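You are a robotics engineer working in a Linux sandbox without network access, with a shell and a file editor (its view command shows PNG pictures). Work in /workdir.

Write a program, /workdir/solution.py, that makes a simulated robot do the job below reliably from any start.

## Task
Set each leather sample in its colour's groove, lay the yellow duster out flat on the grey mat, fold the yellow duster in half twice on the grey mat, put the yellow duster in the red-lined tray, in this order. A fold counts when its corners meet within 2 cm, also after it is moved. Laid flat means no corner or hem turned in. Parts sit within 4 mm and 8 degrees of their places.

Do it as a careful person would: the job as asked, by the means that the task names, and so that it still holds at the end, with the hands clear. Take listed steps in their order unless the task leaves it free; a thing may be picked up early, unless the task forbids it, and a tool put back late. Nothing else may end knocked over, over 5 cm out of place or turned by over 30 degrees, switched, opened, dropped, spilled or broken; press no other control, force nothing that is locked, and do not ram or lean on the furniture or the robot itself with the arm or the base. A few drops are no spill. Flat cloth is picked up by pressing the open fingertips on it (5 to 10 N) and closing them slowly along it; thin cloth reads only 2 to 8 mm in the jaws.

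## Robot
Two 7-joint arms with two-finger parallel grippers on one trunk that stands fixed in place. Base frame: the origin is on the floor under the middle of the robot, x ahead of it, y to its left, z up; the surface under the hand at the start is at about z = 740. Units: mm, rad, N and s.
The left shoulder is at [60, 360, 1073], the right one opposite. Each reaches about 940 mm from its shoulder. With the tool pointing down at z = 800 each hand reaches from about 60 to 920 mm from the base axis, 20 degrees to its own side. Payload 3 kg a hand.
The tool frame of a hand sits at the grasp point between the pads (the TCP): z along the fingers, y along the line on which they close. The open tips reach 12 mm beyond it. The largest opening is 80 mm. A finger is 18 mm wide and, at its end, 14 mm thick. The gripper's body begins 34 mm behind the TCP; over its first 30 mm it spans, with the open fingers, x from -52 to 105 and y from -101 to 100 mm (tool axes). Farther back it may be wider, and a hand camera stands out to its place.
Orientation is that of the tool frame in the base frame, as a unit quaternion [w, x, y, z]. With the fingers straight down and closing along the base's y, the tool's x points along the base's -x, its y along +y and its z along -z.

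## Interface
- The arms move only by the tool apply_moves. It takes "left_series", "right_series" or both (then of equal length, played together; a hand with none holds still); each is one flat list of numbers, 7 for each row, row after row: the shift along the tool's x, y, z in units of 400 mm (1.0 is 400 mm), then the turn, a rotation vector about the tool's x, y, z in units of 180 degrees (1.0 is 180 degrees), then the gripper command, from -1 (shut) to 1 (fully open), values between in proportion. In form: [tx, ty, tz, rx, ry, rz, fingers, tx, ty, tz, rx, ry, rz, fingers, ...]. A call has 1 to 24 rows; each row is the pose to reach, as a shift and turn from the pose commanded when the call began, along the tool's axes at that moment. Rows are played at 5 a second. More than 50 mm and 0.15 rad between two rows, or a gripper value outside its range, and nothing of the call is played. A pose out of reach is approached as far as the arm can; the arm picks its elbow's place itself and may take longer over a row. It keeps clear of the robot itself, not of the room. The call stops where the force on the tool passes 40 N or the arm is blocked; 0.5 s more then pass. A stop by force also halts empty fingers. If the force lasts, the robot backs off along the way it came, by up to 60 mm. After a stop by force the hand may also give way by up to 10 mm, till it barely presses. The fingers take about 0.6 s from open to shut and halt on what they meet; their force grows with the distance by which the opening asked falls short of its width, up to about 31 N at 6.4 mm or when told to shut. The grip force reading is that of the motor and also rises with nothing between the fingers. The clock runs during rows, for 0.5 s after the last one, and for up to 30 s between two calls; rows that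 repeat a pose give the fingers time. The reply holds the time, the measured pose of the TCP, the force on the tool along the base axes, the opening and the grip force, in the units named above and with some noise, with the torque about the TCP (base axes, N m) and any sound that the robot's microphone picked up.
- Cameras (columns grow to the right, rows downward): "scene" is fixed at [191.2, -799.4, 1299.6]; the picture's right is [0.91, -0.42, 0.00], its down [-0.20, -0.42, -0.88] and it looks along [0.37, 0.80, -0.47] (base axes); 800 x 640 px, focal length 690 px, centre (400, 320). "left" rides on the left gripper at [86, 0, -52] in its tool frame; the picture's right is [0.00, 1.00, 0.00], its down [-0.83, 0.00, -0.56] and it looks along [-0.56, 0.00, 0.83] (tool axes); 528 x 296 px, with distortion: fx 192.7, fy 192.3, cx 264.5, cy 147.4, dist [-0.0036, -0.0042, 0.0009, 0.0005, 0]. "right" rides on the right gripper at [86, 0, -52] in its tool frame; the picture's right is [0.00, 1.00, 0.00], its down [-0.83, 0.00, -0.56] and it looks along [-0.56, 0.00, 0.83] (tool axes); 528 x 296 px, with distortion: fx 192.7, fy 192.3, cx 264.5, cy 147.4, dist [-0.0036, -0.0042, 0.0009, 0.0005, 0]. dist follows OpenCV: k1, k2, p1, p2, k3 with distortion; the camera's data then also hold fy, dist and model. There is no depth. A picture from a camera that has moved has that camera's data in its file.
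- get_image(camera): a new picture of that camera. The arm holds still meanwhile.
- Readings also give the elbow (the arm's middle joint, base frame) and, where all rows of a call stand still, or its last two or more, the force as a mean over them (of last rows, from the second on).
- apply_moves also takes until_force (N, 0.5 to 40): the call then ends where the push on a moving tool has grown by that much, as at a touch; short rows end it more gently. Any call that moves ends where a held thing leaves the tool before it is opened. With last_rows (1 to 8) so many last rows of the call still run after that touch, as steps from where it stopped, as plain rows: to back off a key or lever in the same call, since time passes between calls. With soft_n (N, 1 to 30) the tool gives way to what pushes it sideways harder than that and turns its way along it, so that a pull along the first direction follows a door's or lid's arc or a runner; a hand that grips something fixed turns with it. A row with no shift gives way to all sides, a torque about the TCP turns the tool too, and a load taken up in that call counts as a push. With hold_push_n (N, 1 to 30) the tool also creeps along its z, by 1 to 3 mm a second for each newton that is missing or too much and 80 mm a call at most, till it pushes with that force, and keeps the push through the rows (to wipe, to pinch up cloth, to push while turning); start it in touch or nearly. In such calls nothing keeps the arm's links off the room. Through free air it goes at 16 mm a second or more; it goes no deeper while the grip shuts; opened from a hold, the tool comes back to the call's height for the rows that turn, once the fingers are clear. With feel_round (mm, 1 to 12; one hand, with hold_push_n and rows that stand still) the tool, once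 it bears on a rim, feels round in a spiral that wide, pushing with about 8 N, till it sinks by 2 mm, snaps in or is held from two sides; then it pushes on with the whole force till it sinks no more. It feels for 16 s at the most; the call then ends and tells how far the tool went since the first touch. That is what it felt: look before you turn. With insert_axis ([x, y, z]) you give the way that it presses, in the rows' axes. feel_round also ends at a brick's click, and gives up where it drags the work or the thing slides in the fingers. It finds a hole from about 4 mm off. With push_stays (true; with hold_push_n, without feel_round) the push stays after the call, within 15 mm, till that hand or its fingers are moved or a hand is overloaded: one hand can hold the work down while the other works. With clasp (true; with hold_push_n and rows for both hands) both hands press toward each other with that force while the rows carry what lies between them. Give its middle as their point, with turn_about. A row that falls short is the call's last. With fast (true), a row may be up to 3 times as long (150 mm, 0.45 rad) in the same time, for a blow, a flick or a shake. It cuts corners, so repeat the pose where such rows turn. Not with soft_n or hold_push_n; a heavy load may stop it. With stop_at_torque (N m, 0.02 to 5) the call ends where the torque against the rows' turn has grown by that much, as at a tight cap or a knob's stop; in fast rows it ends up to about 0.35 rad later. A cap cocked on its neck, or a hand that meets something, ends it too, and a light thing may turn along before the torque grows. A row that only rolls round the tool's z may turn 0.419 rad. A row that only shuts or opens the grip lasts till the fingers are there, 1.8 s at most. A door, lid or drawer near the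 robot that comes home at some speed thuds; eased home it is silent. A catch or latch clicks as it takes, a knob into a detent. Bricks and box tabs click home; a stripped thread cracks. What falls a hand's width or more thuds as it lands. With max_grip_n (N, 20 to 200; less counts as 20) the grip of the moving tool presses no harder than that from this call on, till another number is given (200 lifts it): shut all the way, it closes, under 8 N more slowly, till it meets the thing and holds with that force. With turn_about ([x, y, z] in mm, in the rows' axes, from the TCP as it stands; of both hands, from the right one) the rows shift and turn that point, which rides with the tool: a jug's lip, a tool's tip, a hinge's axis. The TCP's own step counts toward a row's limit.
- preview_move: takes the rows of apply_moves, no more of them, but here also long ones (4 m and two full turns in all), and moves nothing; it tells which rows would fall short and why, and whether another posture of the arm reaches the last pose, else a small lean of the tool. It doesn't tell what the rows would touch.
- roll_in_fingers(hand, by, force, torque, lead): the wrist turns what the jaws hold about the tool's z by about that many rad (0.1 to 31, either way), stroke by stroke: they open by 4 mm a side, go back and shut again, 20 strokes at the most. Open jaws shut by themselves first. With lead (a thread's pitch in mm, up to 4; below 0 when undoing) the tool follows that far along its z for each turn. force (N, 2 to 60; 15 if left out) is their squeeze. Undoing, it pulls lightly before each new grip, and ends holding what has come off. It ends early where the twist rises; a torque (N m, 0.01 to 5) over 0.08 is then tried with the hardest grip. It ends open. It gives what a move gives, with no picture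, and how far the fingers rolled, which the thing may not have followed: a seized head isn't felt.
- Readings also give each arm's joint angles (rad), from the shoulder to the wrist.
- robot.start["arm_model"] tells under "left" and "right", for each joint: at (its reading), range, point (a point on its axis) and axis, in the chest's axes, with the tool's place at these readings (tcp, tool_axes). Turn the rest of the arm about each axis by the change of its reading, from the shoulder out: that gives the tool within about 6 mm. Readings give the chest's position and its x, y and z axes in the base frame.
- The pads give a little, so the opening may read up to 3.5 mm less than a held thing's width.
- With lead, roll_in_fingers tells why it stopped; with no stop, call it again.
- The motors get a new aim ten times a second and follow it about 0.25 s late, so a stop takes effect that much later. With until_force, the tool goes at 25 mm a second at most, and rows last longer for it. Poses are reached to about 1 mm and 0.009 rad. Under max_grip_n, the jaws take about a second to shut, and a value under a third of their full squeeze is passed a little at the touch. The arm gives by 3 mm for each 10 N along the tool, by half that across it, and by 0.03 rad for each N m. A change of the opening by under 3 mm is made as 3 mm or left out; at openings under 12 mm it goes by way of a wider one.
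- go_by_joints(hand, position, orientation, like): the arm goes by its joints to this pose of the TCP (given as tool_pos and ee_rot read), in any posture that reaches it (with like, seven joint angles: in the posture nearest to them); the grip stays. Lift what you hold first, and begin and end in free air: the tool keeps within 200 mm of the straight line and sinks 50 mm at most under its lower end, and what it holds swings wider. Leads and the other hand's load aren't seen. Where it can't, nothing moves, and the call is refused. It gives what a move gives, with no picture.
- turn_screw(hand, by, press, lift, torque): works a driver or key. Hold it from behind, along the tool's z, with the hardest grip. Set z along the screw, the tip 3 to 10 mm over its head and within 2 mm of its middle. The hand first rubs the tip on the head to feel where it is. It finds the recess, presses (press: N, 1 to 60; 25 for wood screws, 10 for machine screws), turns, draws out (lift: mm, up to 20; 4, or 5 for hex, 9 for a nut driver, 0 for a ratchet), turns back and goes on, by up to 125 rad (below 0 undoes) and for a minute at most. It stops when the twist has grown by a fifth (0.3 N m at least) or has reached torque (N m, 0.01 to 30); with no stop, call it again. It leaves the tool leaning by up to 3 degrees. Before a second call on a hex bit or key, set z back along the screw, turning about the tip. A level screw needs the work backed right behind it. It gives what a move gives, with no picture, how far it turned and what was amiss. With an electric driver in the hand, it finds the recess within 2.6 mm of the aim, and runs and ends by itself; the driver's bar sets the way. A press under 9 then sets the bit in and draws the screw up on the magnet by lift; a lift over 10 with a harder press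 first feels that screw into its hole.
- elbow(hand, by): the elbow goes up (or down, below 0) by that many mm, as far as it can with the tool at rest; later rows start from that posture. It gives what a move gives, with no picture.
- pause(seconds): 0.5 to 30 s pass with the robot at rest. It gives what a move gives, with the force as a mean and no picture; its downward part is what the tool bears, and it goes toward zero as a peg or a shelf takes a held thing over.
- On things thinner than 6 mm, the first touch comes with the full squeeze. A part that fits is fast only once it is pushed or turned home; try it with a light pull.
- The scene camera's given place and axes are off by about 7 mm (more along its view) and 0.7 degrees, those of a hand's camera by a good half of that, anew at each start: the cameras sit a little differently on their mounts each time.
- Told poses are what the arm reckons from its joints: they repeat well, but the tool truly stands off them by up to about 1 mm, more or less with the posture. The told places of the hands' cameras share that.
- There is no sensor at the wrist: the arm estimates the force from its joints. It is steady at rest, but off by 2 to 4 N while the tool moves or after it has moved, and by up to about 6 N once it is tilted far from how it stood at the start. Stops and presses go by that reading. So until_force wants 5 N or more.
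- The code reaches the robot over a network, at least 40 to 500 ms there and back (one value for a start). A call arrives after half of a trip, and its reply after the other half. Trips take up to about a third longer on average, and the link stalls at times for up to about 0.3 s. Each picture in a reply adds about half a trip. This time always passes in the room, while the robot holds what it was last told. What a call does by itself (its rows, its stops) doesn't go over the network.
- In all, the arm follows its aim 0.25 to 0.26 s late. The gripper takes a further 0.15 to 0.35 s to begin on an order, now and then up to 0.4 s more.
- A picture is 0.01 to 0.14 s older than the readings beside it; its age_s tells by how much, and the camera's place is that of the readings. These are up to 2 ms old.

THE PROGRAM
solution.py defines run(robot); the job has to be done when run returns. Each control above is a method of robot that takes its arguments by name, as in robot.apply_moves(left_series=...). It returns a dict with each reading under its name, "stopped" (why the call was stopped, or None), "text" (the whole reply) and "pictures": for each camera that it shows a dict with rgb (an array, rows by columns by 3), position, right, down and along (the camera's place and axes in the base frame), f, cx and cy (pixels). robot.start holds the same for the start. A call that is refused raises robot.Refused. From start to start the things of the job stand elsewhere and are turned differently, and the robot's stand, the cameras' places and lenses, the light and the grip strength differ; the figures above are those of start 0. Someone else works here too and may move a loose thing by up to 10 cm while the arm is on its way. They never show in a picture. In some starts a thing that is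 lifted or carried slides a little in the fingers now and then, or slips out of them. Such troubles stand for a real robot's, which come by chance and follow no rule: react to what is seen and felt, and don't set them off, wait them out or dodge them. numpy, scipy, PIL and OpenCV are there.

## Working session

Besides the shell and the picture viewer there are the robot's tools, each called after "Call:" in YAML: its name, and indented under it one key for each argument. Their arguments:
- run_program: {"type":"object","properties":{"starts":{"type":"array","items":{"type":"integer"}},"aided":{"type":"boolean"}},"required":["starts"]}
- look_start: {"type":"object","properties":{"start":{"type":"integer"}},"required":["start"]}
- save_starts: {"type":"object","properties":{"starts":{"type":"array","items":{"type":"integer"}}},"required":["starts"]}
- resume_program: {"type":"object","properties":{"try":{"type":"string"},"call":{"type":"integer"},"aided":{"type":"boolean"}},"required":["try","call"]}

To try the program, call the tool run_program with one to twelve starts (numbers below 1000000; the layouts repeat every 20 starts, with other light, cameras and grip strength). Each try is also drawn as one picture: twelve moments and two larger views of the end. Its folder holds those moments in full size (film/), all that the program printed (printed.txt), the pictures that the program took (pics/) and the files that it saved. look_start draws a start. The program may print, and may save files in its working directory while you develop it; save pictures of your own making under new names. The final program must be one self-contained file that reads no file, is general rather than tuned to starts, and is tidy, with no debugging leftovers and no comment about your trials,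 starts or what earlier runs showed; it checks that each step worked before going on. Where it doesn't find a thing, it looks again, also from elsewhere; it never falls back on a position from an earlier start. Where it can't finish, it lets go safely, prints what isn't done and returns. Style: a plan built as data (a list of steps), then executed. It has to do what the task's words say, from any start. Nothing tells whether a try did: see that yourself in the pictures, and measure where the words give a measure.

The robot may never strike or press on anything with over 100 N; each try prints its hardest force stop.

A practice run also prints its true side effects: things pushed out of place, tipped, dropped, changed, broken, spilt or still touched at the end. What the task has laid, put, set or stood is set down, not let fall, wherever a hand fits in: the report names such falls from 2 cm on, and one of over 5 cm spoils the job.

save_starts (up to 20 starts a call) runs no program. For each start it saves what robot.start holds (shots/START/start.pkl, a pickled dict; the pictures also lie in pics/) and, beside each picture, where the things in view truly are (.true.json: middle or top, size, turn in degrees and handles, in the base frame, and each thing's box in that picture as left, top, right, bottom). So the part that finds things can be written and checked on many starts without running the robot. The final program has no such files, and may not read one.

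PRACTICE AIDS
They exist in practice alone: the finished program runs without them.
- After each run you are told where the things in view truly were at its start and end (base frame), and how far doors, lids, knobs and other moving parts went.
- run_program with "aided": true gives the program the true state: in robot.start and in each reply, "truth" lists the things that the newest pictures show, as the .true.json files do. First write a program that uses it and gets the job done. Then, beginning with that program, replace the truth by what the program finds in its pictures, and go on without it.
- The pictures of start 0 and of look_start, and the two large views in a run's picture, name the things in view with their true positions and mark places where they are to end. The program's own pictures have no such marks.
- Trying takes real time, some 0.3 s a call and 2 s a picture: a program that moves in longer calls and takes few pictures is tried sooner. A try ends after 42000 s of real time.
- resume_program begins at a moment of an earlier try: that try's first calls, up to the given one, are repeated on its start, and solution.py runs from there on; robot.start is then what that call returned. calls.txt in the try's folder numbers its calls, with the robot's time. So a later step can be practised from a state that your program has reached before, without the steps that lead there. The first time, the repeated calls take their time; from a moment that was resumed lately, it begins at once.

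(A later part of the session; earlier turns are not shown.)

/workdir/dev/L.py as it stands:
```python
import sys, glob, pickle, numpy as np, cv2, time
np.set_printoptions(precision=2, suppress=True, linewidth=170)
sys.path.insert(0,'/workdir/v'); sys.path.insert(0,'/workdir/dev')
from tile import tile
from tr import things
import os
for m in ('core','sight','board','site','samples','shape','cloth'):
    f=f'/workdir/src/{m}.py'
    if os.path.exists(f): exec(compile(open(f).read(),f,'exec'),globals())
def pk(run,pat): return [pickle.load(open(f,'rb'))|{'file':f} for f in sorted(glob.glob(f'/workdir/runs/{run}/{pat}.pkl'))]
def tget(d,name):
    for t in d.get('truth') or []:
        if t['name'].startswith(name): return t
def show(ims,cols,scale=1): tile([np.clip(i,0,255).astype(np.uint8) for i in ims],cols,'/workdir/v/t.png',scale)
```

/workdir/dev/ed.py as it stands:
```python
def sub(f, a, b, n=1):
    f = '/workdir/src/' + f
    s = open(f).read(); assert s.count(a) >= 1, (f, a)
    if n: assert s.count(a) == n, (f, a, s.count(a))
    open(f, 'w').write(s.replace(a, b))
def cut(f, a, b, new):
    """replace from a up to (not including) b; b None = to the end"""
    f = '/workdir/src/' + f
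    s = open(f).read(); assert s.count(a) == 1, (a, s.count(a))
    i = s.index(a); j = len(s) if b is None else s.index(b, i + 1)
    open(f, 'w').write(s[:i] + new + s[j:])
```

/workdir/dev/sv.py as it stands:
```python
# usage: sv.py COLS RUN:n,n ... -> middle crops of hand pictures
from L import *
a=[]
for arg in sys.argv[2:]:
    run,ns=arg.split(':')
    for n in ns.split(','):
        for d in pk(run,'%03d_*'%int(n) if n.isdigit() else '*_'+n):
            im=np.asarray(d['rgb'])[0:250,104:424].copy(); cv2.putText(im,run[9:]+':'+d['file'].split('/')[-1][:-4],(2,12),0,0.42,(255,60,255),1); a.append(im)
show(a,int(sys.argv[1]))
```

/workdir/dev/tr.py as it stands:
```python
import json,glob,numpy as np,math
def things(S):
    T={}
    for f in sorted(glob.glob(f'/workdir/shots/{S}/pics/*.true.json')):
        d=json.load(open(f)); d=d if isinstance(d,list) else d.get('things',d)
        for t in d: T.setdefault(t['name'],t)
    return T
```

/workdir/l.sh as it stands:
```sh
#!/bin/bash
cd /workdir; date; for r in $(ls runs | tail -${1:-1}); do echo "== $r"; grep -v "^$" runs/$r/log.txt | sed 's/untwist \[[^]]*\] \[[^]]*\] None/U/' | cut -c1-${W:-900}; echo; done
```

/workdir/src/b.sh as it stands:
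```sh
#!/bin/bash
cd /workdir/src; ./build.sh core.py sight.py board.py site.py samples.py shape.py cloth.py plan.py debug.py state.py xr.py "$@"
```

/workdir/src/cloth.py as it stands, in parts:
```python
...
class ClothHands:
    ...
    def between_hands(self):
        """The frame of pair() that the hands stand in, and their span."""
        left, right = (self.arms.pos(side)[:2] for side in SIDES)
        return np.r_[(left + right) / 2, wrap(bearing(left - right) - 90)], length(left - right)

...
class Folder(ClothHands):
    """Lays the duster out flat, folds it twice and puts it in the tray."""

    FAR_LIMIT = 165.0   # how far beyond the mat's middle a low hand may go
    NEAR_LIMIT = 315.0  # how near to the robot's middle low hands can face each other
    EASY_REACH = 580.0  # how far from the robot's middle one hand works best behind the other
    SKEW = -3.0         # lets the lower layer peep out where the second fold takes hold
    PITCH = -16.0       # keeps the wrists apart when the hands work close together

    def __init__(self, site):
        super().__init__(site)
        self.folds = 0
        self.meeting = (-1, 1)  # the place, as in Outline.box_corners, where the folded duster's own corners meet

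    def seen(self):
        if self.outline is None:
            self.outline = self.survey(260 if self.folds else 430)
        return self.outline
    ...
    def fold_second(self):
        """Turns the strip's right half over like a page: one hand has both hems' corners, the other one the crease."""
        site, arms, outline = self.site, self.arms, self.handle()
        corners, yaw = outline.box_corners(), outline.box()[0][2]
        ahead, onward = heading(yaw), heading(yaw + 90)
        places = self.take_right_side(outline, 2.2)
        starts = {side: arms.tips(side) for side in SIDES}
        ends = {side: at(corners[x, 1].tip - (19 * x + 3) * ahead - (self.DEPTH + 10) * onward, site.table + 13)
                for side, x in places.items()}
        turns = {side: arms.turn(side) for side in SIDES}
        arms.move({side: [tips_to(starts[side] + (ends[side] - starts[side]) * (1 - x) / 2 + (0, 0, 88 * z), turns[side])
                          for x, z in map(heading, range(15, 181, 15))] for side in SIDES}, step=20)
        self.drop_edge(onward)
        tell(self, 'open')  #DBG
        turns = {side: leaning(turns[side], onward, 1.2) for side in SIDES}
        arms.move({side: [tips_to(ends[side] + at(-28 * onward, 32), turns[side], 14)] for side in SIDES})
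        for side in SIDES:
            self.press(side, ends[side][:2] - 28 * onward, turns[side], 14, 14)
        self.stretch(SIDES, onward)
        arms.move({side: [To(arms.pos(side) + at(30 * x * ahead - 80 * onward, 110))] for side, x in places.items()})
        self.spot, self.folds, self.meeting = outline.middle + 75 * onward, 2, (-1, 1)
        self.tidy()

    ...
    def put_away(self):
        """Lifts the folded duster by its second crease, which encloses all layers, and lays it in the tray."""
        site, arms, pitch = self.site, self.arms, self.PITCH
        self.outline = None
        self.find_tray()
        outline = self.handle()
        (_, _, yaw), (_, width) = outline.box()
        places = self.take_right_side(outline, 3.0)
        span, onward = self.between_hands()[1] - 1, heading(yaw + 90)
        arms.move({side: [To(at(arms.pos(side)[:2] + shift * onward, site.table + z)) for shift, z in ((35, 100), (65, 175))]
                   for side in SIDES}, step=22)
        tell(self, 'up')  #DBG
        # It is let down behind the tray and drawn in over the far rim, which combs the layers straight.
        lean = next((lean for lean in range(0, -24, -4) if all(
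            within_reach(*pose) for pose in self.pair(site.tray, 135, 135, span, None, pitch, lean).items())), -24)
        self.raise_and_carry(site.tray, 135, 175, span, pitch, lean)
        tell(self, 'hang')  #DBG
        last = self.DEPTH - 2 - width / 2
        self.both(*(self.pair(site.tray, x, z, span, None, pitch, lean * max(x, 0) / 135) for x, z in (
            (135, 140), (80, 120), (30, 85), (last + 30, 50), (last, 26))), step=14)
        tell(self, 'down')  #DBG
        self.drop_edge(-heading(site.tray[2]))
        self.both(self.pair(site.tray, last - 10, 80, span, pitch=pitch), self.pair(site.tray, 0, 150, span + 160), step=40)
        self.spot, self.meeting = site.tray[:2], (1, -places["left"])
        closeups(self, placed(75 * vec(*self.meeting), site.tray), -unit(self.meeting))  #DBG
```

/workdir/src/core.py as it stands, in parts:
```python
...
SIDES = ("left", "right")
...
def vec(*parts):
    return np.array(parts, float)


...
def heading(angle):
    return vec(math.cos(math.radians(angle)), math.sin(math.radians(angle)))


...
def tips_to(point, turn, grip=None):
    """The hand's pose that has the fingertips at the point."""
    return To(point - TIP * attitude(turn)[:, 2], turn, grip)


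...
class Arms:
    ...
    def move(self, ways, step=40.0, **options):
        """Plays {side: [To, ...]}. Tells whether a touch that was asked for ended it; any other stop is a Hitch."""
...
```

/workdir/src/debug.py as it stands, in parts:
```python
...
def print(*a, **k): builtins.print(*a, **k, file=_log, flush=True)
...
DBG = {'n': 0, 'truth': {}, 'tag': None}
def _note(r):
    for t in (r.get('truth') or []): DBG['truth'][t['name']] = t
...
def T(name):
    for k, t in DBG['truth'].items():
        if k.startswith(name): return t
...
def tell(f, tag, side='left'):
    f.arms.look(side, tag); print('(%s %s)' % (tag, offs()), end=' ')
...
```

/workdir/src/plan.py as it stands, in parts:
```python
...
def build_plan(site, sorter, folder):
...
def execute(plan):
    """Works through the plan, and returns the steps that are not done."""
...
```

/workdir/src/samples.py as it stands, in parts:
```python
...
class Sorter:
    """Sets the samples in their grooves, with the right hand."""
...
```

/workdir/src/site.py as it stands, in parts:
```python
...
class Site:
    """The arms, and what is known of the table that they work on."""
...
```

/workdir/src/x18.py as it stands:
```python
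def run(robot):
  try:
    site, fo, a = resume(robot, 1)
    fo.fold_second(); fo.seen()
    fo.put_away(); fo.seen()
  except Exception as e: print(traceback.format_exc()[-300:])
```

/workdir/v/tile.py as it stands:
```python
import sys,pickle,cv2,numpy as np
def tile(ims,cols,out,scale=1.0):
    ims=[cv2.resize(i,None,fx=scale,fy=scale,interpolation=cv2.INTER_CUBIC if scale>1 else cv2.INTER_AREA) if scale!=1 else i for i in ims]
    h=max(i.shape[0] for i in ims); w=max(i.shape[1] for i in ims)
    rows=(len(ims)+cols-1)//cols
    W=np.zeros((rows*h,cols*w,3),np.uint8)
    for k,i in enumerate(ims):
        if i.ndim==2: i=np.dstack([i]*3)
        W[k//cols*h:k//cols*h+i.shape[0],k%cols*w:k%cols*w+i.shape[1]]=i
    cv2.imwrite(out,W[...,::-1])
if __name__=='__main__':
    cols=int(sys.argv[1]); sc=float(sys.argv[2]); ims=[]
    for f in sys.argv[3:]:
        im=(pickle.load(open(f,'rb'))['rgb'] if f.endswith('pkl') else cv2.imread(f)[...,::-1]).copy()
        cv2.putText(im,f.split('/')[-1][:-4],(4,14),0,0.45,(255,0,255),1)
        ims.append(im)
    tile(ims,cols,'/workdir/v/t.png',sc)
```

Call:
resume_program:
  try: "099_start16"
  call: 178
  aided: true

```text
start 16: the program ran to its end; ended at 530 s after 80 calls; force stops 0; side effects: none; picture: runs/103_start16/film.png
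truly, at the start (base frame, mm): grooved sample board middle [436.0, -349.0, 746.0], turned -99.0 degrees; tan leather sample middle [782.0, -367.0, 745.0], turned -7.0 degrees; black leather sample middle [678.0, -360.0, 745.0], turned -97.0 degrees; red leather sample middle [718.0, -431.0, 745.0], turned -154.0 degrees; teal leather sample middle [615.0, -268.0, 745.0], turned 87.0 degrees; brown studded leather sample middle [595.0, -431.0, 745.0], turned -63.0 degrees; silver glitter leather sample middle [573.0, -329.0, 745.0], turned -112.0 degrees; pink glitter leather sample middle [768.0, -253.0, 745.0], turned -67.0 degrees; yellow duster middle [737.0, 269.0, 755.0], its own corners [[837.0, 312.0, 741.0], [833.0, 228.0, 741.0], [636.0, 282.0, 742.0], [750.0, 336.0, 748.0]], 26% lying open; grey mat top [567.0, -40.0, 742.0], turned 90.0 degrees; cloth tray top [476.0, 278.0, 744.0], turned -97.0 degrees; red-lined tray middle [476.0, 278.0, 752.0], turned -97.0 degrees
truly, at the end (base frame, mm): grooved sample board middle [436.0, -349.0, 746.0], turned -99.0 degrees; tan leather sample middle [782.0, -367.0, 745.0], turned -7.0 degrees; black leather sample middle [678.0, -360.0, 745.0], turned -97.0 degrees; red leather sample middle [718.0, -431.0, 745.0], turned -154.0 degrees; teal leather sample middle [615.0, -268.0, 745.0], turned 87.0 degrees; brown studded leather sample middle [595.0, -431.0, 745.0], turned -63.0 degrees; silver glitter leather sample middle [573.0, -329.0, 745.0], turned -112.0 degrees; pink glitter leather sample middle [768.0, -253.0, 745.0], turned -67.0 degrees; yellow duster middle [471.0, 275.0, 749.0], its own corners [[568.0, 304.0, 756.0], [549.0, 325.0, 755.0], [558.0, 322.0, 745.0], [552.0, 326.0, 751.0]],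 25% lying open; grey mat top [567.0, -40.0, 742.0], turned 90.0 degrees; cloth tray top [476.0, 278.0, 744.0], turned -97.0 degrees; red-lined tray middle [476.0, 278.0, 752.0], turned -97.0 degrees; folded teal t-shirt middle [523.0, -602.0, 771.0], turned -89.0 degrees; folded teal t-shirt middle [526.0, -598.0, 750.0], turned -91.0 degrees; pink tin middle [507.0, -805.0, 755.0], turned -90.0 degrees; blue-lined tray middle [732.0, -605.0, 750.0], turned -90.0 degrees
```

```bash
cd /workdir && ./l.sh 1; cd dev && python3 sv.py 4 103_start16:4,5,6,12,13,14,15,16
```

```text
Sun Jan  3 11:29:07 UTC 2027
== 103_start16
[2 0.49 150x303 r0 d6 f2,4,2,2 T2 -1,-10,8 T1 2,-7,1] z3.3 z2.7 w2.8 w2.8 (open T2 -2,-11,6 T1 1,4,15 B1 -2,-33,17 max 37) [4 0.25 152x160 r16 d6 f4,2,2,6 T2 -3,-10,3 T1 2,13,6 B1 4,0,9 max 24] [7 0.25 152x159 r9 d6 f4,3,3,6 T2 -3,-10,2 T1 2,13,4 B1 3,0,8 max 24] [10 0.25 152x159 r10 d6 f4,3,3,6 T2 -3,-10,2 T1 2,13,4 B1 3,0,8 max 24] z4.1 z3.6 w2.8 w3.8 (up T2 -11,15,12 T1 -13,21,4 B1 -22,28,29 max 46) (hang T2 20,6,13 T1 34,-14,-2 B1 40,10,27 max 49) (down T2 -6,2,5 T1 10,-20,9 B1 -10,2,8 max 30) U [16 0.25 163x154 r194 d9 f6,1,1,4 T2 -6,4,6 T1 10,-18,11 B1 -9,3,10 max 28] 
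```

View /workdir/v/t.png

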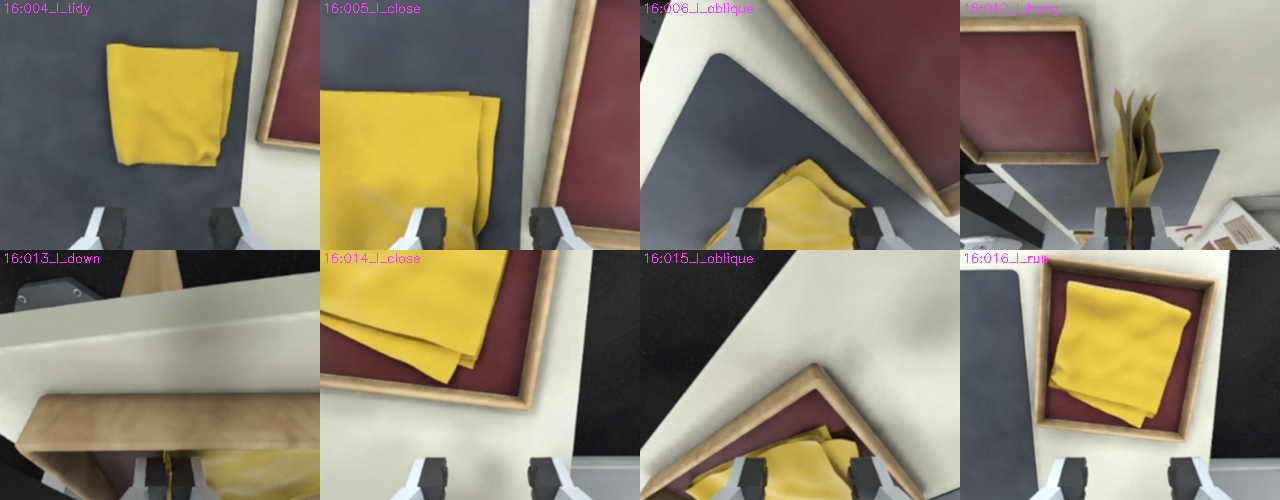

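```bash
cd /workdir/dev && cat t35.py; cat > t37.py <<'E'
from L import *
for run in sys.argv[1:]:
    print(run)
    for d in pk(run,'*'):
        t=tget(d,'yellow')
        if not t: continue
        n=d['file'].split('/')[-1][:-4]
        if any(k in n for k in ('fold_second','open','tidy','put_away')):
            c=np.array(t['own_corners']); print(n,(c-(0,0,742)).astype(int).tolist(),np.sort(np.array(t['corners'])[:,1]),[np.round(d['reading'][s+'_tool_pos']) for s in SIDES] if 'open' in n else '')
E
python3 t37.py 102_start16 103_start16; cat ../runs/10[01]_start16/log.txt | cut -c1-260
```

```text
from L import *
for run in sorted(os.listdir('/workdir/runs')):
    if run[:3] < sys.argv[1]: continue
    fs=sorted(glob.glob(f'/workdir/runs/{run}/*.pkl')); fr=None; o=None
    for f in fs:
        d=pickle.load(open(f,'rb')); t=tget(d,'yellow')
        if not t: continue
        c=np.array(t['own_corners']); k=np.array(t['corners']); tag=f.split('/')[-1][6:-4]
        if t['lies_open']>0.9: o=[int(np.argmax(c[:, :2] @ q)) for q in ((1, 1), (-1, 1), (-1, -1), (1, -1))]; fr=None
        if o and tag=='lies_folded' and t['lies_open']>0.4 and fr is None:
            B2,T2,T1,B1=c[o]; fr=np.r_[(B2+T2)[:2]/2,bearing(B2+T2-B1-T1)-90]; print(run,'strip',local(c[o],fr)[:,1].round(),np.sort(local(k,fr)[:,1]).round()); continue
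        if fr is not None and tag in('turned','open','tidy','st','lies_folded'):
            print('    %-12s'%tag,local(c[o],fr)[:,1].round(),'z',c[o][:,2]-742,'box',np.sort(local(k,fr)[:,1]).round(),'hands',[round(local(d['reading'][s+'_tool_pos'],fr)[1]) for s in SIDES] if tag=='turned' else '')
        if tag=='find_tray': fr=None; o=None
102_start16
001_l_fold_second [[454, -184, 2], [452, -177, 1], [452, 121, 1], [451, 111, 9]] [-184. -177.  114.  121.] 
002_l_fold_second [[454, -184, 2], [452, -177, 1], [452, 121, 1], [451, 111, 9]] [-184. -177.  114.  121.] 
003_l_open [[454, 122, 16], [451, 86, 21], [452, 121, 1], [450, 110, 7]] [-28. -17. 114. 121.] [array([463.,  87., 796.]), array([581.,  83., 796.])]
004_l_tidy [[449, 129, 7], [449, 99, 17], [452, 121, 1], [449, 111, 2]] [-23. -17. 124. 129.] 
010_l_put_away [[448, 130, 7], [449, 99, 17], [452, 121, 1], [449, 111, 3]] [-24. -17. 124. 130.] 
103_start16
001_l_fold_second [[454, -184, 2], [452, -177, 1], [452, 121, 1], [451, 111, 9]] [-184. -177.  114.  121.] 
002_l_fold_second [[454, -184, 2], [452, -177, 1], [452, 121, 1], [451, 111, 9]] [-184. -177.  114.  121.] 
003_l_open [[453, 125, 16], [450, 88, 18], [452, 121, 1], [450, 110, 7]] [-27. -17. 114. 125.] [array([462.,  87., 797.]), array([580.,  82., 797.])]
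004_l_tidy [[454, 134, 7], [456, 121, 10], [452, 121, 1], [449, 111, 4]] [-24. -17. 114. 134.] 
010_l_put_away [[454, 134, 5], [455, 121, 9], [452, 121, 1], [449, 111, 3]] [-24. -17. 114. 134.] 
[2 0.49 150x303 r0 d6 f2,4,2,2 T2 -1,-10,8 T1 2,-7,1] {'left': array([ 471.02, -180.89]), 'right': array([ 580.63, -177.57])} {'left': array([467.24, 119.35]), 'right': array([578.16, 114.91])}
a y [ 121.  111. -184. -177.] z [1. 9. 2. 1.] box [-184. -177.  114.  121.] top 10.0 tips [array([-167.,   26.]), array([-164.,   27.])]
z3.2 z3.0 w1.8 w3.0 b y [ 121.  110. -146. -152.] z [1. 9. 8. 9.] box [-151. -143.  114.  121.] top 24.0 tips [array([-146.,   12.]), array([-142.,   10.])]
k30 y [ 121.  109. -130. -162.] z [ 1.  9. 51. 13.] box [-162. -129.  114.  121.] top 67.0 tips [array([-130.,   54.]), array([-128.,   54.])]
k60 y [ 121.  109.  -89. -120.] z [ 1.  9. 85. 14.] box [-94. -87. 114. 121.] top 100.0 tips [array([-89.,  88.]), array([-87.,  87.])]
k90 y [121. 109. -31. -72.] z [ 1.  9. 96. 26.] box [-57. -52. 114. 121.] top 112.0 tips [array([-31.,  99.]), array([-32.,  99.])]
k120 y [121. 110.  26. -30.] z [ 1.  9. 85. 33.] box [-41. -32. 114. 121.] top 100.0 tips [array([26., 89.]), array([24., 87.])]
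k150 y [121. 110.  68.   0.] z [ 1.  9. 51. 21.] box [-29. -27. 114. 121.] top 67.0 tips [array([68., 54.]), array([65., 55.])]
k180 y [121. 109.  83.  12.] z [ 1.  8.  9. 23.] box [-26. -24. 114. 121.] top 26.0 tips [array([84., 12.]), array([80., 14.])]
open y [121. 110. 110.  15.] z [ 1.  4. 18. 16.] box [-26. -26. 114. 121.] top 28.0 tips [array([97., 43.]), array([92., 43.])]
[2 0.49 150x303 r0 d6 f2,4,2,2 T2 -1,-10,8 T1 2,-7,1] sps[side] = edge, turn = corners[x, -1].tip - (19 * x + 1) * ahead, (yaw - sign * 90 * (x + 1), self.CLOSE_PITCH, 0)
                                                                                                       ^^^^^^^^^^^^^^^^
AttributeError: 'Folder' object has no attribute 'CLOSE_PITCH'
```

```bash
cd /workdir/src && PYTHONPATH=../dev python3 - <<'E'
from ed import *
sub('cloth.py','''        arms.move({side: [tips_to(starts[side] + (ends[side] - starts[side]) * (1 - x) / 2 + (0, 0, 88 * z), turns[side])
                          for x, z in map(heading, range(15, 181, 15))] for side in SIDES}, step=20)
''','''        tell(self, 'scooped')  #DBG
        # The way down is flat, so that the crease comes to its place only at the very end.
        arms.move({side: [tips_to(starts[side] + share * (ends[side] - starts[side]) + (0, 0, rise), turns[side])
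                          for share, rise in self.PAGE_TURN] for side in SIDES}, step=14)
        tell(self, 'turned')  #DBG
''')
sub('cloth.py','''    PITCH = -16.0       # keeps the wrists apart when the hands work close together
''','''    PITCH = -16.0       # keeps the wrists apart when the hands work close together
    PAGE_TURN = ((0.02, 23), (0.07, 44), (0.15, 62), (0.27, 76), (0.4, 80), (0.52, 74), (0.9, 14), (1, 0))
''')
sub('cloth.py','(self.DEPTH + 10) * onward','(self.DEPTH + 3) * onward')
E
sed -i "s/('fold_second','open'/('scooped','turned','open'/; s/if 'open' in n else/if 'ed' in n else/" ../dev/t37.py; ./b.sh x18.py
```

```text
built
```

Call:
resume_program:
  try: "099_start16"
  call: 178
  aided: true

```text
start 16: the program ran to its end; ended at 565 s after 102 calls; force stops 0; side effects: none; picture: runs/104_start16/film.png
truly, at the start (base frame, mm): grooved sample board middle [436.0, -349.0, 746.0], turned -99.0 degrees; tan leather sample middle [782.0, -367.0, 745.0], turned -7.0 degrees; black leather sample middle [678.0, -360.0, 745.0], turned -97.0 degrees; red leather sample middle [718.0, -431.0, 745.0], turned -154.0 degrees; teal leather sample middle [615.0, -268.0, 745.0], turned 87.0 degrees; brown studded leather sample middle [595.0, -431.0, 745.0], turned -63.0 degrees; silver glitter leather sample middle [573.0, -329.0, 745.0], turned -112.0 degrees; pink glitter leather sample middle [768.0, -253.0, 745.0], turned -67.0 degrees; yellow duster middle [737.0, 269.0, 755.0], its own corners [[837.0, 312.0, 741.0], [833.0, 228.0, 741.0], [636.0, 282.0, 742.0], [750.0, 336.0, 748.0]], 26% lying open; grey mat top [567.0, -40.0, 742.0], turned 90.0 degrees; cloth tray top [476.0, 278.0, 744.0], turned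 -97.0 degrees; red-lined tray middle [476.0, 278.0, 752.0], turned -97.0 degrees
truly, at the end (base frame, mm): grooved sample board middle [436.0, -349.0, 746.0], turned -99.0 degrees; tan leather sample middle [782.0, -367.0, 745.0], turned -7.0 degrees; black leather sample middle [678.0, -360.0, 745.0], turned -97.0 degrees; red leather sample middle [718.0, -431.0, 745.0], turned -154.0 degrees; teal leather sample middle [615.0, -268.0, 745.0], turned 87.0 degrees; brown studded leather sample middle [595.0, -431.0, 745.0], turned -63.0 degrees; silver glitter leather sample middle [573.0, -329.0, 745.0], turned -112.0 degrees; pink glitter leather sample middle [768.0, -253.0, 745.0], turned -67.0 degrees; yellow duster middle [476.0, 276.0, 749.0], its own corners [[552.0, 336.0, 752.0], [534.0, 342.0, 752.0], [562.0, 334.0, 745.0], [552.0, 337.0, 748.0]], 26% lying open; grey mat top [567.0, -40.0, 742.0], turned 90.0 degrees; cloth tray top [476.0, 278.0, 744.0], turned -97.0 degrees; red-lined tray middle [476.0, 278.0, 752.0], turned -97.0 degrees; folded teal t-shirt middle [523.0, -602.0, 771.0], turned -89.0 degrees; folded teal t-shirt middle [526.0, -598.0, 750.0], turned -91.0 degrees; pink tin middle [507.0, -805.0, 755.0], turned -90.0 degrees; blue-lined tray middle [732.0, -605.0, 750.0], turned -90.0 degrees
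```

```bash
cd /workdir && W=1200 ./l.sh 1 | sed 's/(scooped[^)]*)//; s/(turned[^)]*)//'; cd dev && python3 t37.py 104_start16; python3 sv.py 4 104_start16:scooped,turned,open,tidy,hang,close,run
```

```text
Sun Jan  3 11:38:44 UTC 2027
== 104_start16
[2 0.49 149x303 r0 d6 f2,4,2,2 T2 -1,-10,8 T1 2,-7,1] z3.1 z3.0 w2.2 w4.8   (open T2 -2,-9,2 T1 -2,-16,14 B1 69,-111,16 max 132) [6 0.25 152x150 r891 d3 f5,5,0,3 T2 -2,-8,3 T1 -5,-9,7 B1 73,-100,16 max 125] (st T2 -2,-8,2 T1 -2,-8,7 B1 59,-88,16 max 107) (st T2 -2,-8,3 T1 -2,-8,7 B1 22,-48,22 max 57) (st T2 -2,-8,2 T1 -5,-5,4 B1 -12,-18,6 max 22) (st T2 -3,-8,2 T1 -7,-5,3 B1 -16,-18,6 max 25) [13 0.26 163x155 r0 d8 f9,13,1,2 T2 -3,-8,2 T1 -7,-4,3 B1 -16,-17,6 max 24] [16 0.26 163x154 r0 d7 f8,11,1,2 T2 -3,-8,2 T1 -7,-4,3 B1 -16,-17,6 max 24] z4.3 z3.6 w4.4 w11.0 (up T2 -1,13,18 T1 -3,18,21 B1 -11,32,45 max 56) (hang T2 21,4,17 T1 25,1,20 B1 50,0,43 max 66) (down T2 -9,3,4 T1 -10,2,9 B1 -28,7,7 max 30) U [22 0.25 151x152 r116 d3 f6,1,5,0 T2 -10,3,3 T1 -10,2,7 B1 -28,8,7 max 30] 

104_start16
003_l_scooped [[454, -146, 9], [467, -152, 8], [452, 121, 1], [450, 110, 9]] [-165. -142.  114.  121.] [array([ 467., -146.,  765.]), array([ 584., -142.,  765.])]
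004_l_turned [[449, 80, 9], [520, 7, 18], [452, 121, 1], [451, 112, 8]] [-30. -28. 115. 121.] [array([462.,  80., 765.]), array([580.,  77., 765.])]
005_l_open [[450, 105, 15], [521, 10, 17], [452, 121, 1], [450, 112, 3]] [-30. -27. 115. 121.] 
006_l_tidy [[447, 112, 8], [525, 21, 17], [452, 121, 1], [450, 113, 4]] [-28. -26. 116. 121.] 
016_l_put_away [[445, 117, 4], [436, 104, 7], [452, 121, 1], [449, 113, 3]] [-27. -25. 116. 117.] 
```

View /workdir/v/t.png

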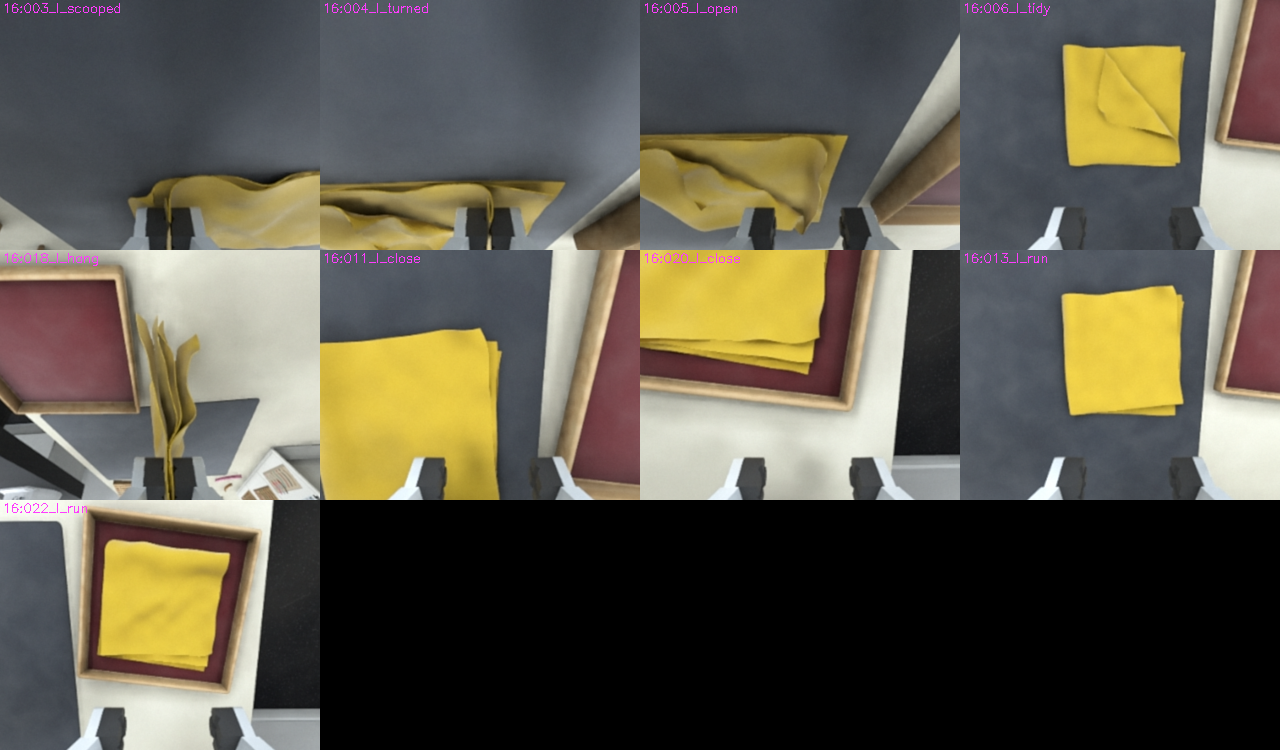

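```bash
cd /workdir/src && PYTHONPATH=../dev python3 - <<'E'
from ed import *
sub('cloth.py','SKEW = -3.0 ','SKEW = -8.0 ')
sub('cloth.py',"        tell(self, 'up')  #DBG\n","")
sub('cloth.py',"        tell(self, 'down')  #DBG\n","")
sub('cloth.py',"        span, onward = self.between_hands()[1] - 1, heading(yaw + 90)\n","        tell(self, 'taken')  #DBG\n        span, onward = self.between_hands()[1] - 1, heading(yaw + 90)\n")
E
cat > x10.py <<'E'
def run(robot):
  try:
    _note(robot.start); pickle.dump(robot.start['pictures']['scene']['position'], open('scene.pos', 'wb'))
    site = Site(robot); fo = Folder(site); so = Sorter(site)
    plan = build_plan(site, so, fo)
    if execute(plan[:1]): return
    B = T('grooved'); site.board = vec(*B['centre'][:2], B['yaw'])
    for cycle in range(3):
        fo.folds = 0; fo.outline = None
        print(execute([s._replace(attempts=n) for s, n in zip(plan[8:12], (7, 2, 2, 1))])[:1] and 'UNDONE', site.arms.reading['time_s'])
  except Exception as e: print(traceback.format_exc()[-400:])
  print(round(_time.time() - _T0))
E
./b.sh x10.py
```

```text
built
```

Call:
run_program:
  starts: [28,21,32,24,26]
  aided: true

```text
start 28: the program ran to its end; ended at 1349 s after 606 calls; force stops 0; side effects: none; picture: runs/105_start28/film.png
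truly, at the start (base frame, mm): grooved sample board middle [512.0, -200.0, 748.0], turned 109.0 degrees; tan leather sample middle [776.0, -293.0, 745.0], turned -94.0 degrees; black leather sample middle [656.0, -348.0, 745.0], turned -92.0 degrees; red leather sample middle [795.0, -345.0, 745.0], turned -91.0 degrees; teal leather sample middle [474.0, -371.0, 745.0], turned -101.0 degrees; brown studded leather sample middle [714.0, -391.0, 745.0], turned 93.0 degrees; silver glitter leather sample middle [668.0, -302.0, 745.0], turned -100.0 degrees; pink glitter leather sample middle [775.0, -244.0, 745.0], turned 105.0 degrees; yellow duster middle [827.0, 297.0, 759.0], its own corners [[906.0, 349.0, 741.0], [915.0, 251.0, 748.0], [754.0, 309.0, 743.0], [841.0, 380.0, 741.0]], 26% lying open; grey mat top [617.0, 10.0, 742.0], turned 90.0 degrees; cloth tray top [532.0, 339.0, 744.0], turned -91.0 degrees; red-lined tray middle [532.0, 339.0, 752.0], turned -91.0 degrees; sample leaflet middle [961.0, -277.0, 873.0], turned -88.0 degrees; folded teal t-shirt middle [573.0, -552.0, 771.0], turned -89.0 degrees; folded teal t-shirt middle [576.0, -548.0, 750.0], turned -91.0 degrees; blue-lined tray middle [782.0, -555.0, 750.0], turned -90.0 degrees
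truly, at the end (base frame, mm): grooved sample board middle [497.0, -199.0, 748.0], turned 116.0 degrees; tan leather sample middle [776.0, -293.0, 745.0], turned -94.0 degrees; black leather sample middle [656.0, -348.0, 745.0], turned -92.0 degrees; red leather sample middle [795.0, -345.0, 745.0], turned -91.0 degrees; teal leather sample middle [474.0, -371.0, 745.0], turned -101.0 degrees; brown studded leather sample middle [714.0, -391.0, 745.0], turned 93.0 degrees; silver glitter leather sample middle [668.0, -302.0, 745.0], turned -100.0 degrees; pink glitter leather sample middle [775.0, -244.0, 745.0], turned 105.0 degrees; yellow duster middle [548.0, 341.0, 749.0], its own corners [[589.0, 259.0, 745.0], [623.0, 278.0, 763.0], [624.0, 276.0, 762.0], [602.0, 271.0, 745.0]], 28% lying open; grey mat top [617.0, 10.0, 742.0], turned 90.0 degrees; cloth tray top [532.0, 339.0, 744.0], turned -91.0 degrees; red-lined tray middle [532.0, 339.0, 752.0], turned -91.0 degrees; folded teal t-shirt middle [573.0, -552.0, 771.0], turned -89.0 degrees; folded teal t-shirt middle [576.0, -548.0, 750.0], turned -91.0 degrees; pink tin middle [557.0, -755.0, 755.0], turned -90.0 degrees

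start 21: the program ran to its end; ended at 2488 s after 1084 calls; force stops 0; side effects: none; picture: runs/105_start21/film.png
truly, at the start (base frame, mm): grooved sample board middle [433.0, -259.0, 746.0], turned -90.0 degrees; tan leather sample middle [560.0, -304.0, 745.0], turned -87.0 degrees; black leather sample middle [591.0, -261.0, 745.0], turned -99.0 degrees; red leather sample middle [718.0, -211.0, 745.0], turned 113.0 degrees; teal leather sample middle [556.0, -182.0, 745.0], turned 87.0 degrees; brown studded leather sample middle [698.0, -369.0, 745.0], turned 178.0 degrees; silver glitter leather sample middle [576.0, -218.0, 745.0], turned -87.0 degrees; pink glitter leather sample middle [730.0, -284.0, 745.0], turned 75.0 degrees; yellow duster middle [765.0, 397.0, 757.0], its own corners [[869.0, 419.0, 741.0], [850.0, 343.0, 752.0], [676.0, 407.0, 741.0], [736.0, 492.0, 742.0]], 26% lying open; grey mat top [567.0, 60.0, 742.0], turned 90.0 degrees; cloth tray top [470.0, 390.0, 744.0], turned -90.0 degrees; red-lined tray middle [470.0, 390.0, 752.0], turned -90.0 degrees; folded teal t-shirt middle [523.0, -502.0, 771.0], turned -89.0 degrees; folded teal t-shirt middle [526.0, -498.0, 750.0], turned -91.0 degrees; sample leaflet middle [911.0, -151.0, 873.0], turned -91.0 degrees; blue-lined tray middle [732.0, -505.0, 750.0], turned -90.0 degrees
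truly, at the end (base frame, mm): grooved sample board middle [433.0, -259.0, 746.0], turned -90.0 degrees; tan leather sample middle [560.0, -304.0, 745.0], turned -87.0 degrees; black leather sample middle [591.0, -261.0, 745.0], turned -99.0 degrees; red leather sample middle [718.0, -211.0, 745.0], turned 113.0 degrees; teal leather sample middle [554.0, -196.0, 745.0], turned 60.0 degrees; brown studded leather sample middle [698.0, -369.0, 745.0], turned 178.0 degrees; silver glitter leather sample middle [576.0, -222.0, 745.0], turned -91.0 degrees; pink glitter leather sample middle [730.0, -284.0, 745.0], turned 75.0 degrees; yellow duster middle [586.0, 67.0, 744.0], its own corners [[427.0, -62.0, 743.0], [472.0, 194.0, 765.0], [740.0, 194.0, 743.0], [698.0, -73.0, 753.0]], 94% lying open; grey mat top [567.0, 60.0, 742.0], turned 90.0 degrees; cloth tray top [470.0, 390.0, 744.0], turned -90.0 degrees; folded teal t-shirt middle [523.0, -502.0, 771.0], turned -89.0 degrees; folded teal t-shirt middle [526.0, -498.0, 750.0], turned -91.0 degrees; pink tin middle [507.0, -705.0, 755.0], turned -90.0 degrees; blue-lined tray middle [732.0, -505.0, 750.0], turned -90.0 degrees; sample leaflet middle [911.0, -151.0, 873.0], turned -91.0 degrees

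start 32: the program ran to its end; ended at 1404 s after 642 calls; force stops 2, the hardest at 54 N; side effects: none; picture: runs/105_start32/film.png
truly, at the start (base frame, mm): grooved sample board middle [358.0, -151.0, 748.0], turned 107.0 degrees; tan leather sample middle [635.0, -360.0, 745.0], turned 64.0 degrees; black leather sample middle [515.0, -279.0, 745.0], turned -91.0 degrees; red leather sample middle [630.0, -275.0, 745.0], turned 91.0 degrees; teal leather sample middle [551.0, -185.0, 745.0], turned -93.0 degrees; brown studded leather sample middle [495.0, -333.0, 745.0], turned -116.0 degrees; silver glitter leather sample middle [548.0, -241.0, 745.0], turned -88.0 degrees; pink glitter leather sample middle [647.0, -195.0, 745.0], turned 137.0 degrees; yellow duster middle [670.0, 343.0, 758.0], its own corners [[750.0, 363.0, 741.0], [762.0, 293.0, 752.0], [581.0, 367.0, 741.0], [661.0, 433.0, 741.0]], 25% lying open; grey mat top [467.0, 60.0, 742.0], turned 90.0 degrees; cloth tray top [373.0, 379.0, 744.0], turned -86.0 degrees; sample leaflet middle [817.0, -173.0, 873.0], turned -90.0 degrees; red-lined tray middle [373.0, 379.0, 752.0], turned -86.0 degrees
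truly, at the end (base frame, mm): grooved sample board middle [358.0, -151.0, 748.0], turned 107.0 degrees; tan leather sample middle [635.0, -360.0, 745.0], turned 64.0 degrees; black leather sample middle [515.0, -279.0, 745.0], turned -91.0 degrees; red leather sample middle [630.0, -275.0, 745.0], turned 91.0 degrees; teal leather sample middle [551.0, -185.0, 745.0], turned -93.0 degrees; brown studded leather sample middle [495.0, -333.0, 745.0], turned -116.0 degrees; silver glitter leather sample middle [548.0, -241.0, 745.0], turned -88.0 degrees; pink glitter leather sample middle [647.0, -195.0, 745.0], turned 137.0 degrees; yellow duster middle [472.0, 110.0, 744.0], its own corners [[618.0, 259.0, 749.0], [615.0, -33.0, 753.0], [325.0, -33.0, 747.0], [328.0, 250.0, 749.0]], 98% lying open; grey mat top [467.0, 60.0, 742.0], turned 90.0 degrees; cloth tray top [373.0, 383.0, 744.0], turned -86.0 degrees; folded teal t-shirt middle [422.0, -502.0, 771.0], turned -89.0 degrees; folded teal t-shirt middle [425.0, -498.0, 750.0], turned -91.0 degrees; blue-lined tray middle [632.0, -505.0, 750.0], turned -90.0 degrees; pink tin middle [407.0, -705.0, 755.0], turned -90.0 degrees

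start 24: the program ran to its end; ended at 1726 s after 711 calls; force stops 0; side effects: none; picture: runs/105_start24/film.png
truly, at the start (base frame, mm): grooved sample board middle [403.0, -454.0, 746.0], turned -87.0 degrees; tan leather sample middle [704.0, -443.0, 745.0], turned -90.0 degrees; black leather sample middle [551.0, -465.0, 745.0], turned -84.0 degrees; red leather sample middle [651.0, -532.0, 745.0], turned -103.0 degrees; teal leather sample middle [554.0, -370.0, 745.0], turned 71.0 degrees; brown studded leather sample middle [546.0, -520.0, 745.0], turned -117.0 degrees; silver glitter leather sample middle [545.0, -428.0, 745.0], turned -90.0 degrees; pink glitter leather sample middle [699.0, -375.0, 745.0], turned -87.0 degrees; yellow duster middle [703.0, 198.0, 756.0], its own corners [[764.0, 268.0, 741.0], [796.0, 193.0, 741.0], [627.0, 170.0, 741.0], [678.0, 280.0, 741.0]], 26% lying open; grey mat top [517.0, -140.0, 742.0], turned 90.0 degrees; cloth tray top [435.0, 183.0, 744.0], turned -90.0 degrees; red-lined tray middle [435.0, 183.0, 752.0], turned -90.0 degrees; sample leaflet middle [870.0, -458.0, 873.0], turned -90.0 degrees; folded teal t-shirt middle [473.0, -702.0, 771.0], turned -89.0 degrees; folded teal t-shirt middle [476.0, -698.0, 750.0], turned -91.0 degrees; blue-lined tray middle [682.0, -705.0, 750.0], turned -90.0 degrees
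truly, at the end (base frame, mm): grooved sample board middle [403.0, -454.0, 746.0], turned -87.0 degrees; tan leather sample middle [704.0, -443.0, 745.0], turned -90.0 degrees; black leather sample middle [551.0, -465.0, 745.0], turned -84.0 degrees; red leather sample middle [651.0, -532.0, 745.0], turned -103.0 degrees; teal leather sample middle [554.0, -370.0, 745.0], turned 71.0 degrees; brown studded leather sample middle [546.0, -520.0, 745.0], turned -117.0 degrees; silver glitter leather sample middle [545.0, -428.0, 745.0], turned -90.0 degrees; pink glitter leather sample middle [699.0, -375.0, 745.0], turned -87.0 degrees; yellow duster middle [603.0, -70.0, 754.0], its own corners [[645.0, -241.0, 756.0], [614.0, -64.0, 772.0], [563.0, 22.0, 761.0], [513.0, -108.0, 743.0]], 32% lying open; grey mat top [517.0, -140.0, 742.0], turned 90.0 degrees; cloth tray top [435.0, 183.0, 744.0], turned -90.0 degrees; folded teal t-shirt middle [473.0, -702.0, 771.0], turned -89.0 degrees; folded teal t-shirt middle [476.0, -698.0, 750.0], turned -91.0 degrees; blue-lined tray middle [682.0, -705.0, 750.0], turned -90.0 degrees

start 26: the program ran to its end; ended at 1861 s after 799 calls; force stops 2, the hardest at 64 N; side effects: none; picture: runs/105_start26/film.png
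truly, at the start (base frame, mm): grooved sample board middle [345.0, -317.0, 748.0], turned -80.0 degrees; tan leather sample middle [697.0, -302.0, 745.0], turned 176.0 degrees; black leather sample middle [543.0, -418.0, 745.0], turned -80.0 degrees; red leather sample middle [642.0, -485.0, 745.0], turned -106.0 degrees; teal leather sample middle [505.0, -327.0, 745.0], turned -99.0 degrees; brown studded leather sample middle [439.0, -485.0, 745.0], turned -79.0 degrees; silver glitter leather sample middle [499.0, -376.0, 745.0], turned -85.0 degrees; pink glitter leather sample middle [604.0, -336.0, 745.0], turned -35.0 degrees; yellow duster middle [638.0, 241.0, 757.0], its own corners [[724.0, 275.0, 741.0], [723.0, 190.0, 741.0], [563.0, 280.0, 741.0], [645.0, 333.0, 741.0]], 22% lying open; grey mat top [467.0, -90.0, 742.0], turned 90.0 degrees; cloth tray top [387.0, 206.0, 744.0], turned -91.0 degrees; sample leaflet middle [816.0, -305.0, 873.0], turned -90.0 degrees; folded teal t-shirt middle [423.0, -652.0, 771.0], turned -89.0 degrees; blue-lined tray middle [632.0, -655.0, 750.0], turned -90.0 degrees; folded teal t-shirt middle [426.0, -648.0, 750.0], turned -91.0 degrees; red-lined tray middle [387.0, 206.0, 752.0], turned -91.0 degrees
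truly, at the end (base frame, mm): grooved sample board middle [345.0, -317.0, 748.0], turned -80.0 degrees; tan leather sample middle [697.0, -302.0, 745.0], turned 176.0 degrees; black leather sample middle [543.0, -418.0, 745.0], turned -80.0 degrees; red leather sample middle [642.0, -485.0, 745.0], turned -106.0 degrees; teal leather sample middle [505.0, -327.0, 745.0], turned -99.0 degrees; brown studded leather sample middle [439.0, -485.0, 745.0], turned -79.0 degrees; silver glitter leather sample middle [499.0, -376.0, 745.0], turned -85.0 degrees; pink glitter leather sample middle [604.0, -336.0, 745.0], turned -35.0 degrees; yellow duster middle [475.0, -33.0, 744.0], its own corners [[597.0, -191.0, 754.0], [328.0, -154.0, 753.0], [355.0, 121.0, 741.0], [627.0, 88.0, 759.0]], 96% lying open; grey mat top [467.0, -90.0, 742.0], turned 90.0 degrees; cloth tray top [385.0, 225.0, 744.0], turned -89.0 degrees; folded teal t-shirt middle [423.0, -652.0, 771.0], turned -89.0 degrees; folded teal t-shirt middle [426.0, -648.0, 750.0], turned -91.0 degrees; blue-lined tray middle [632.0, -655.0, 750.0], turned -90.0 degrees; pink tin middle [407.0, -855.0, 755.0], turned -90.0 degrees
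```

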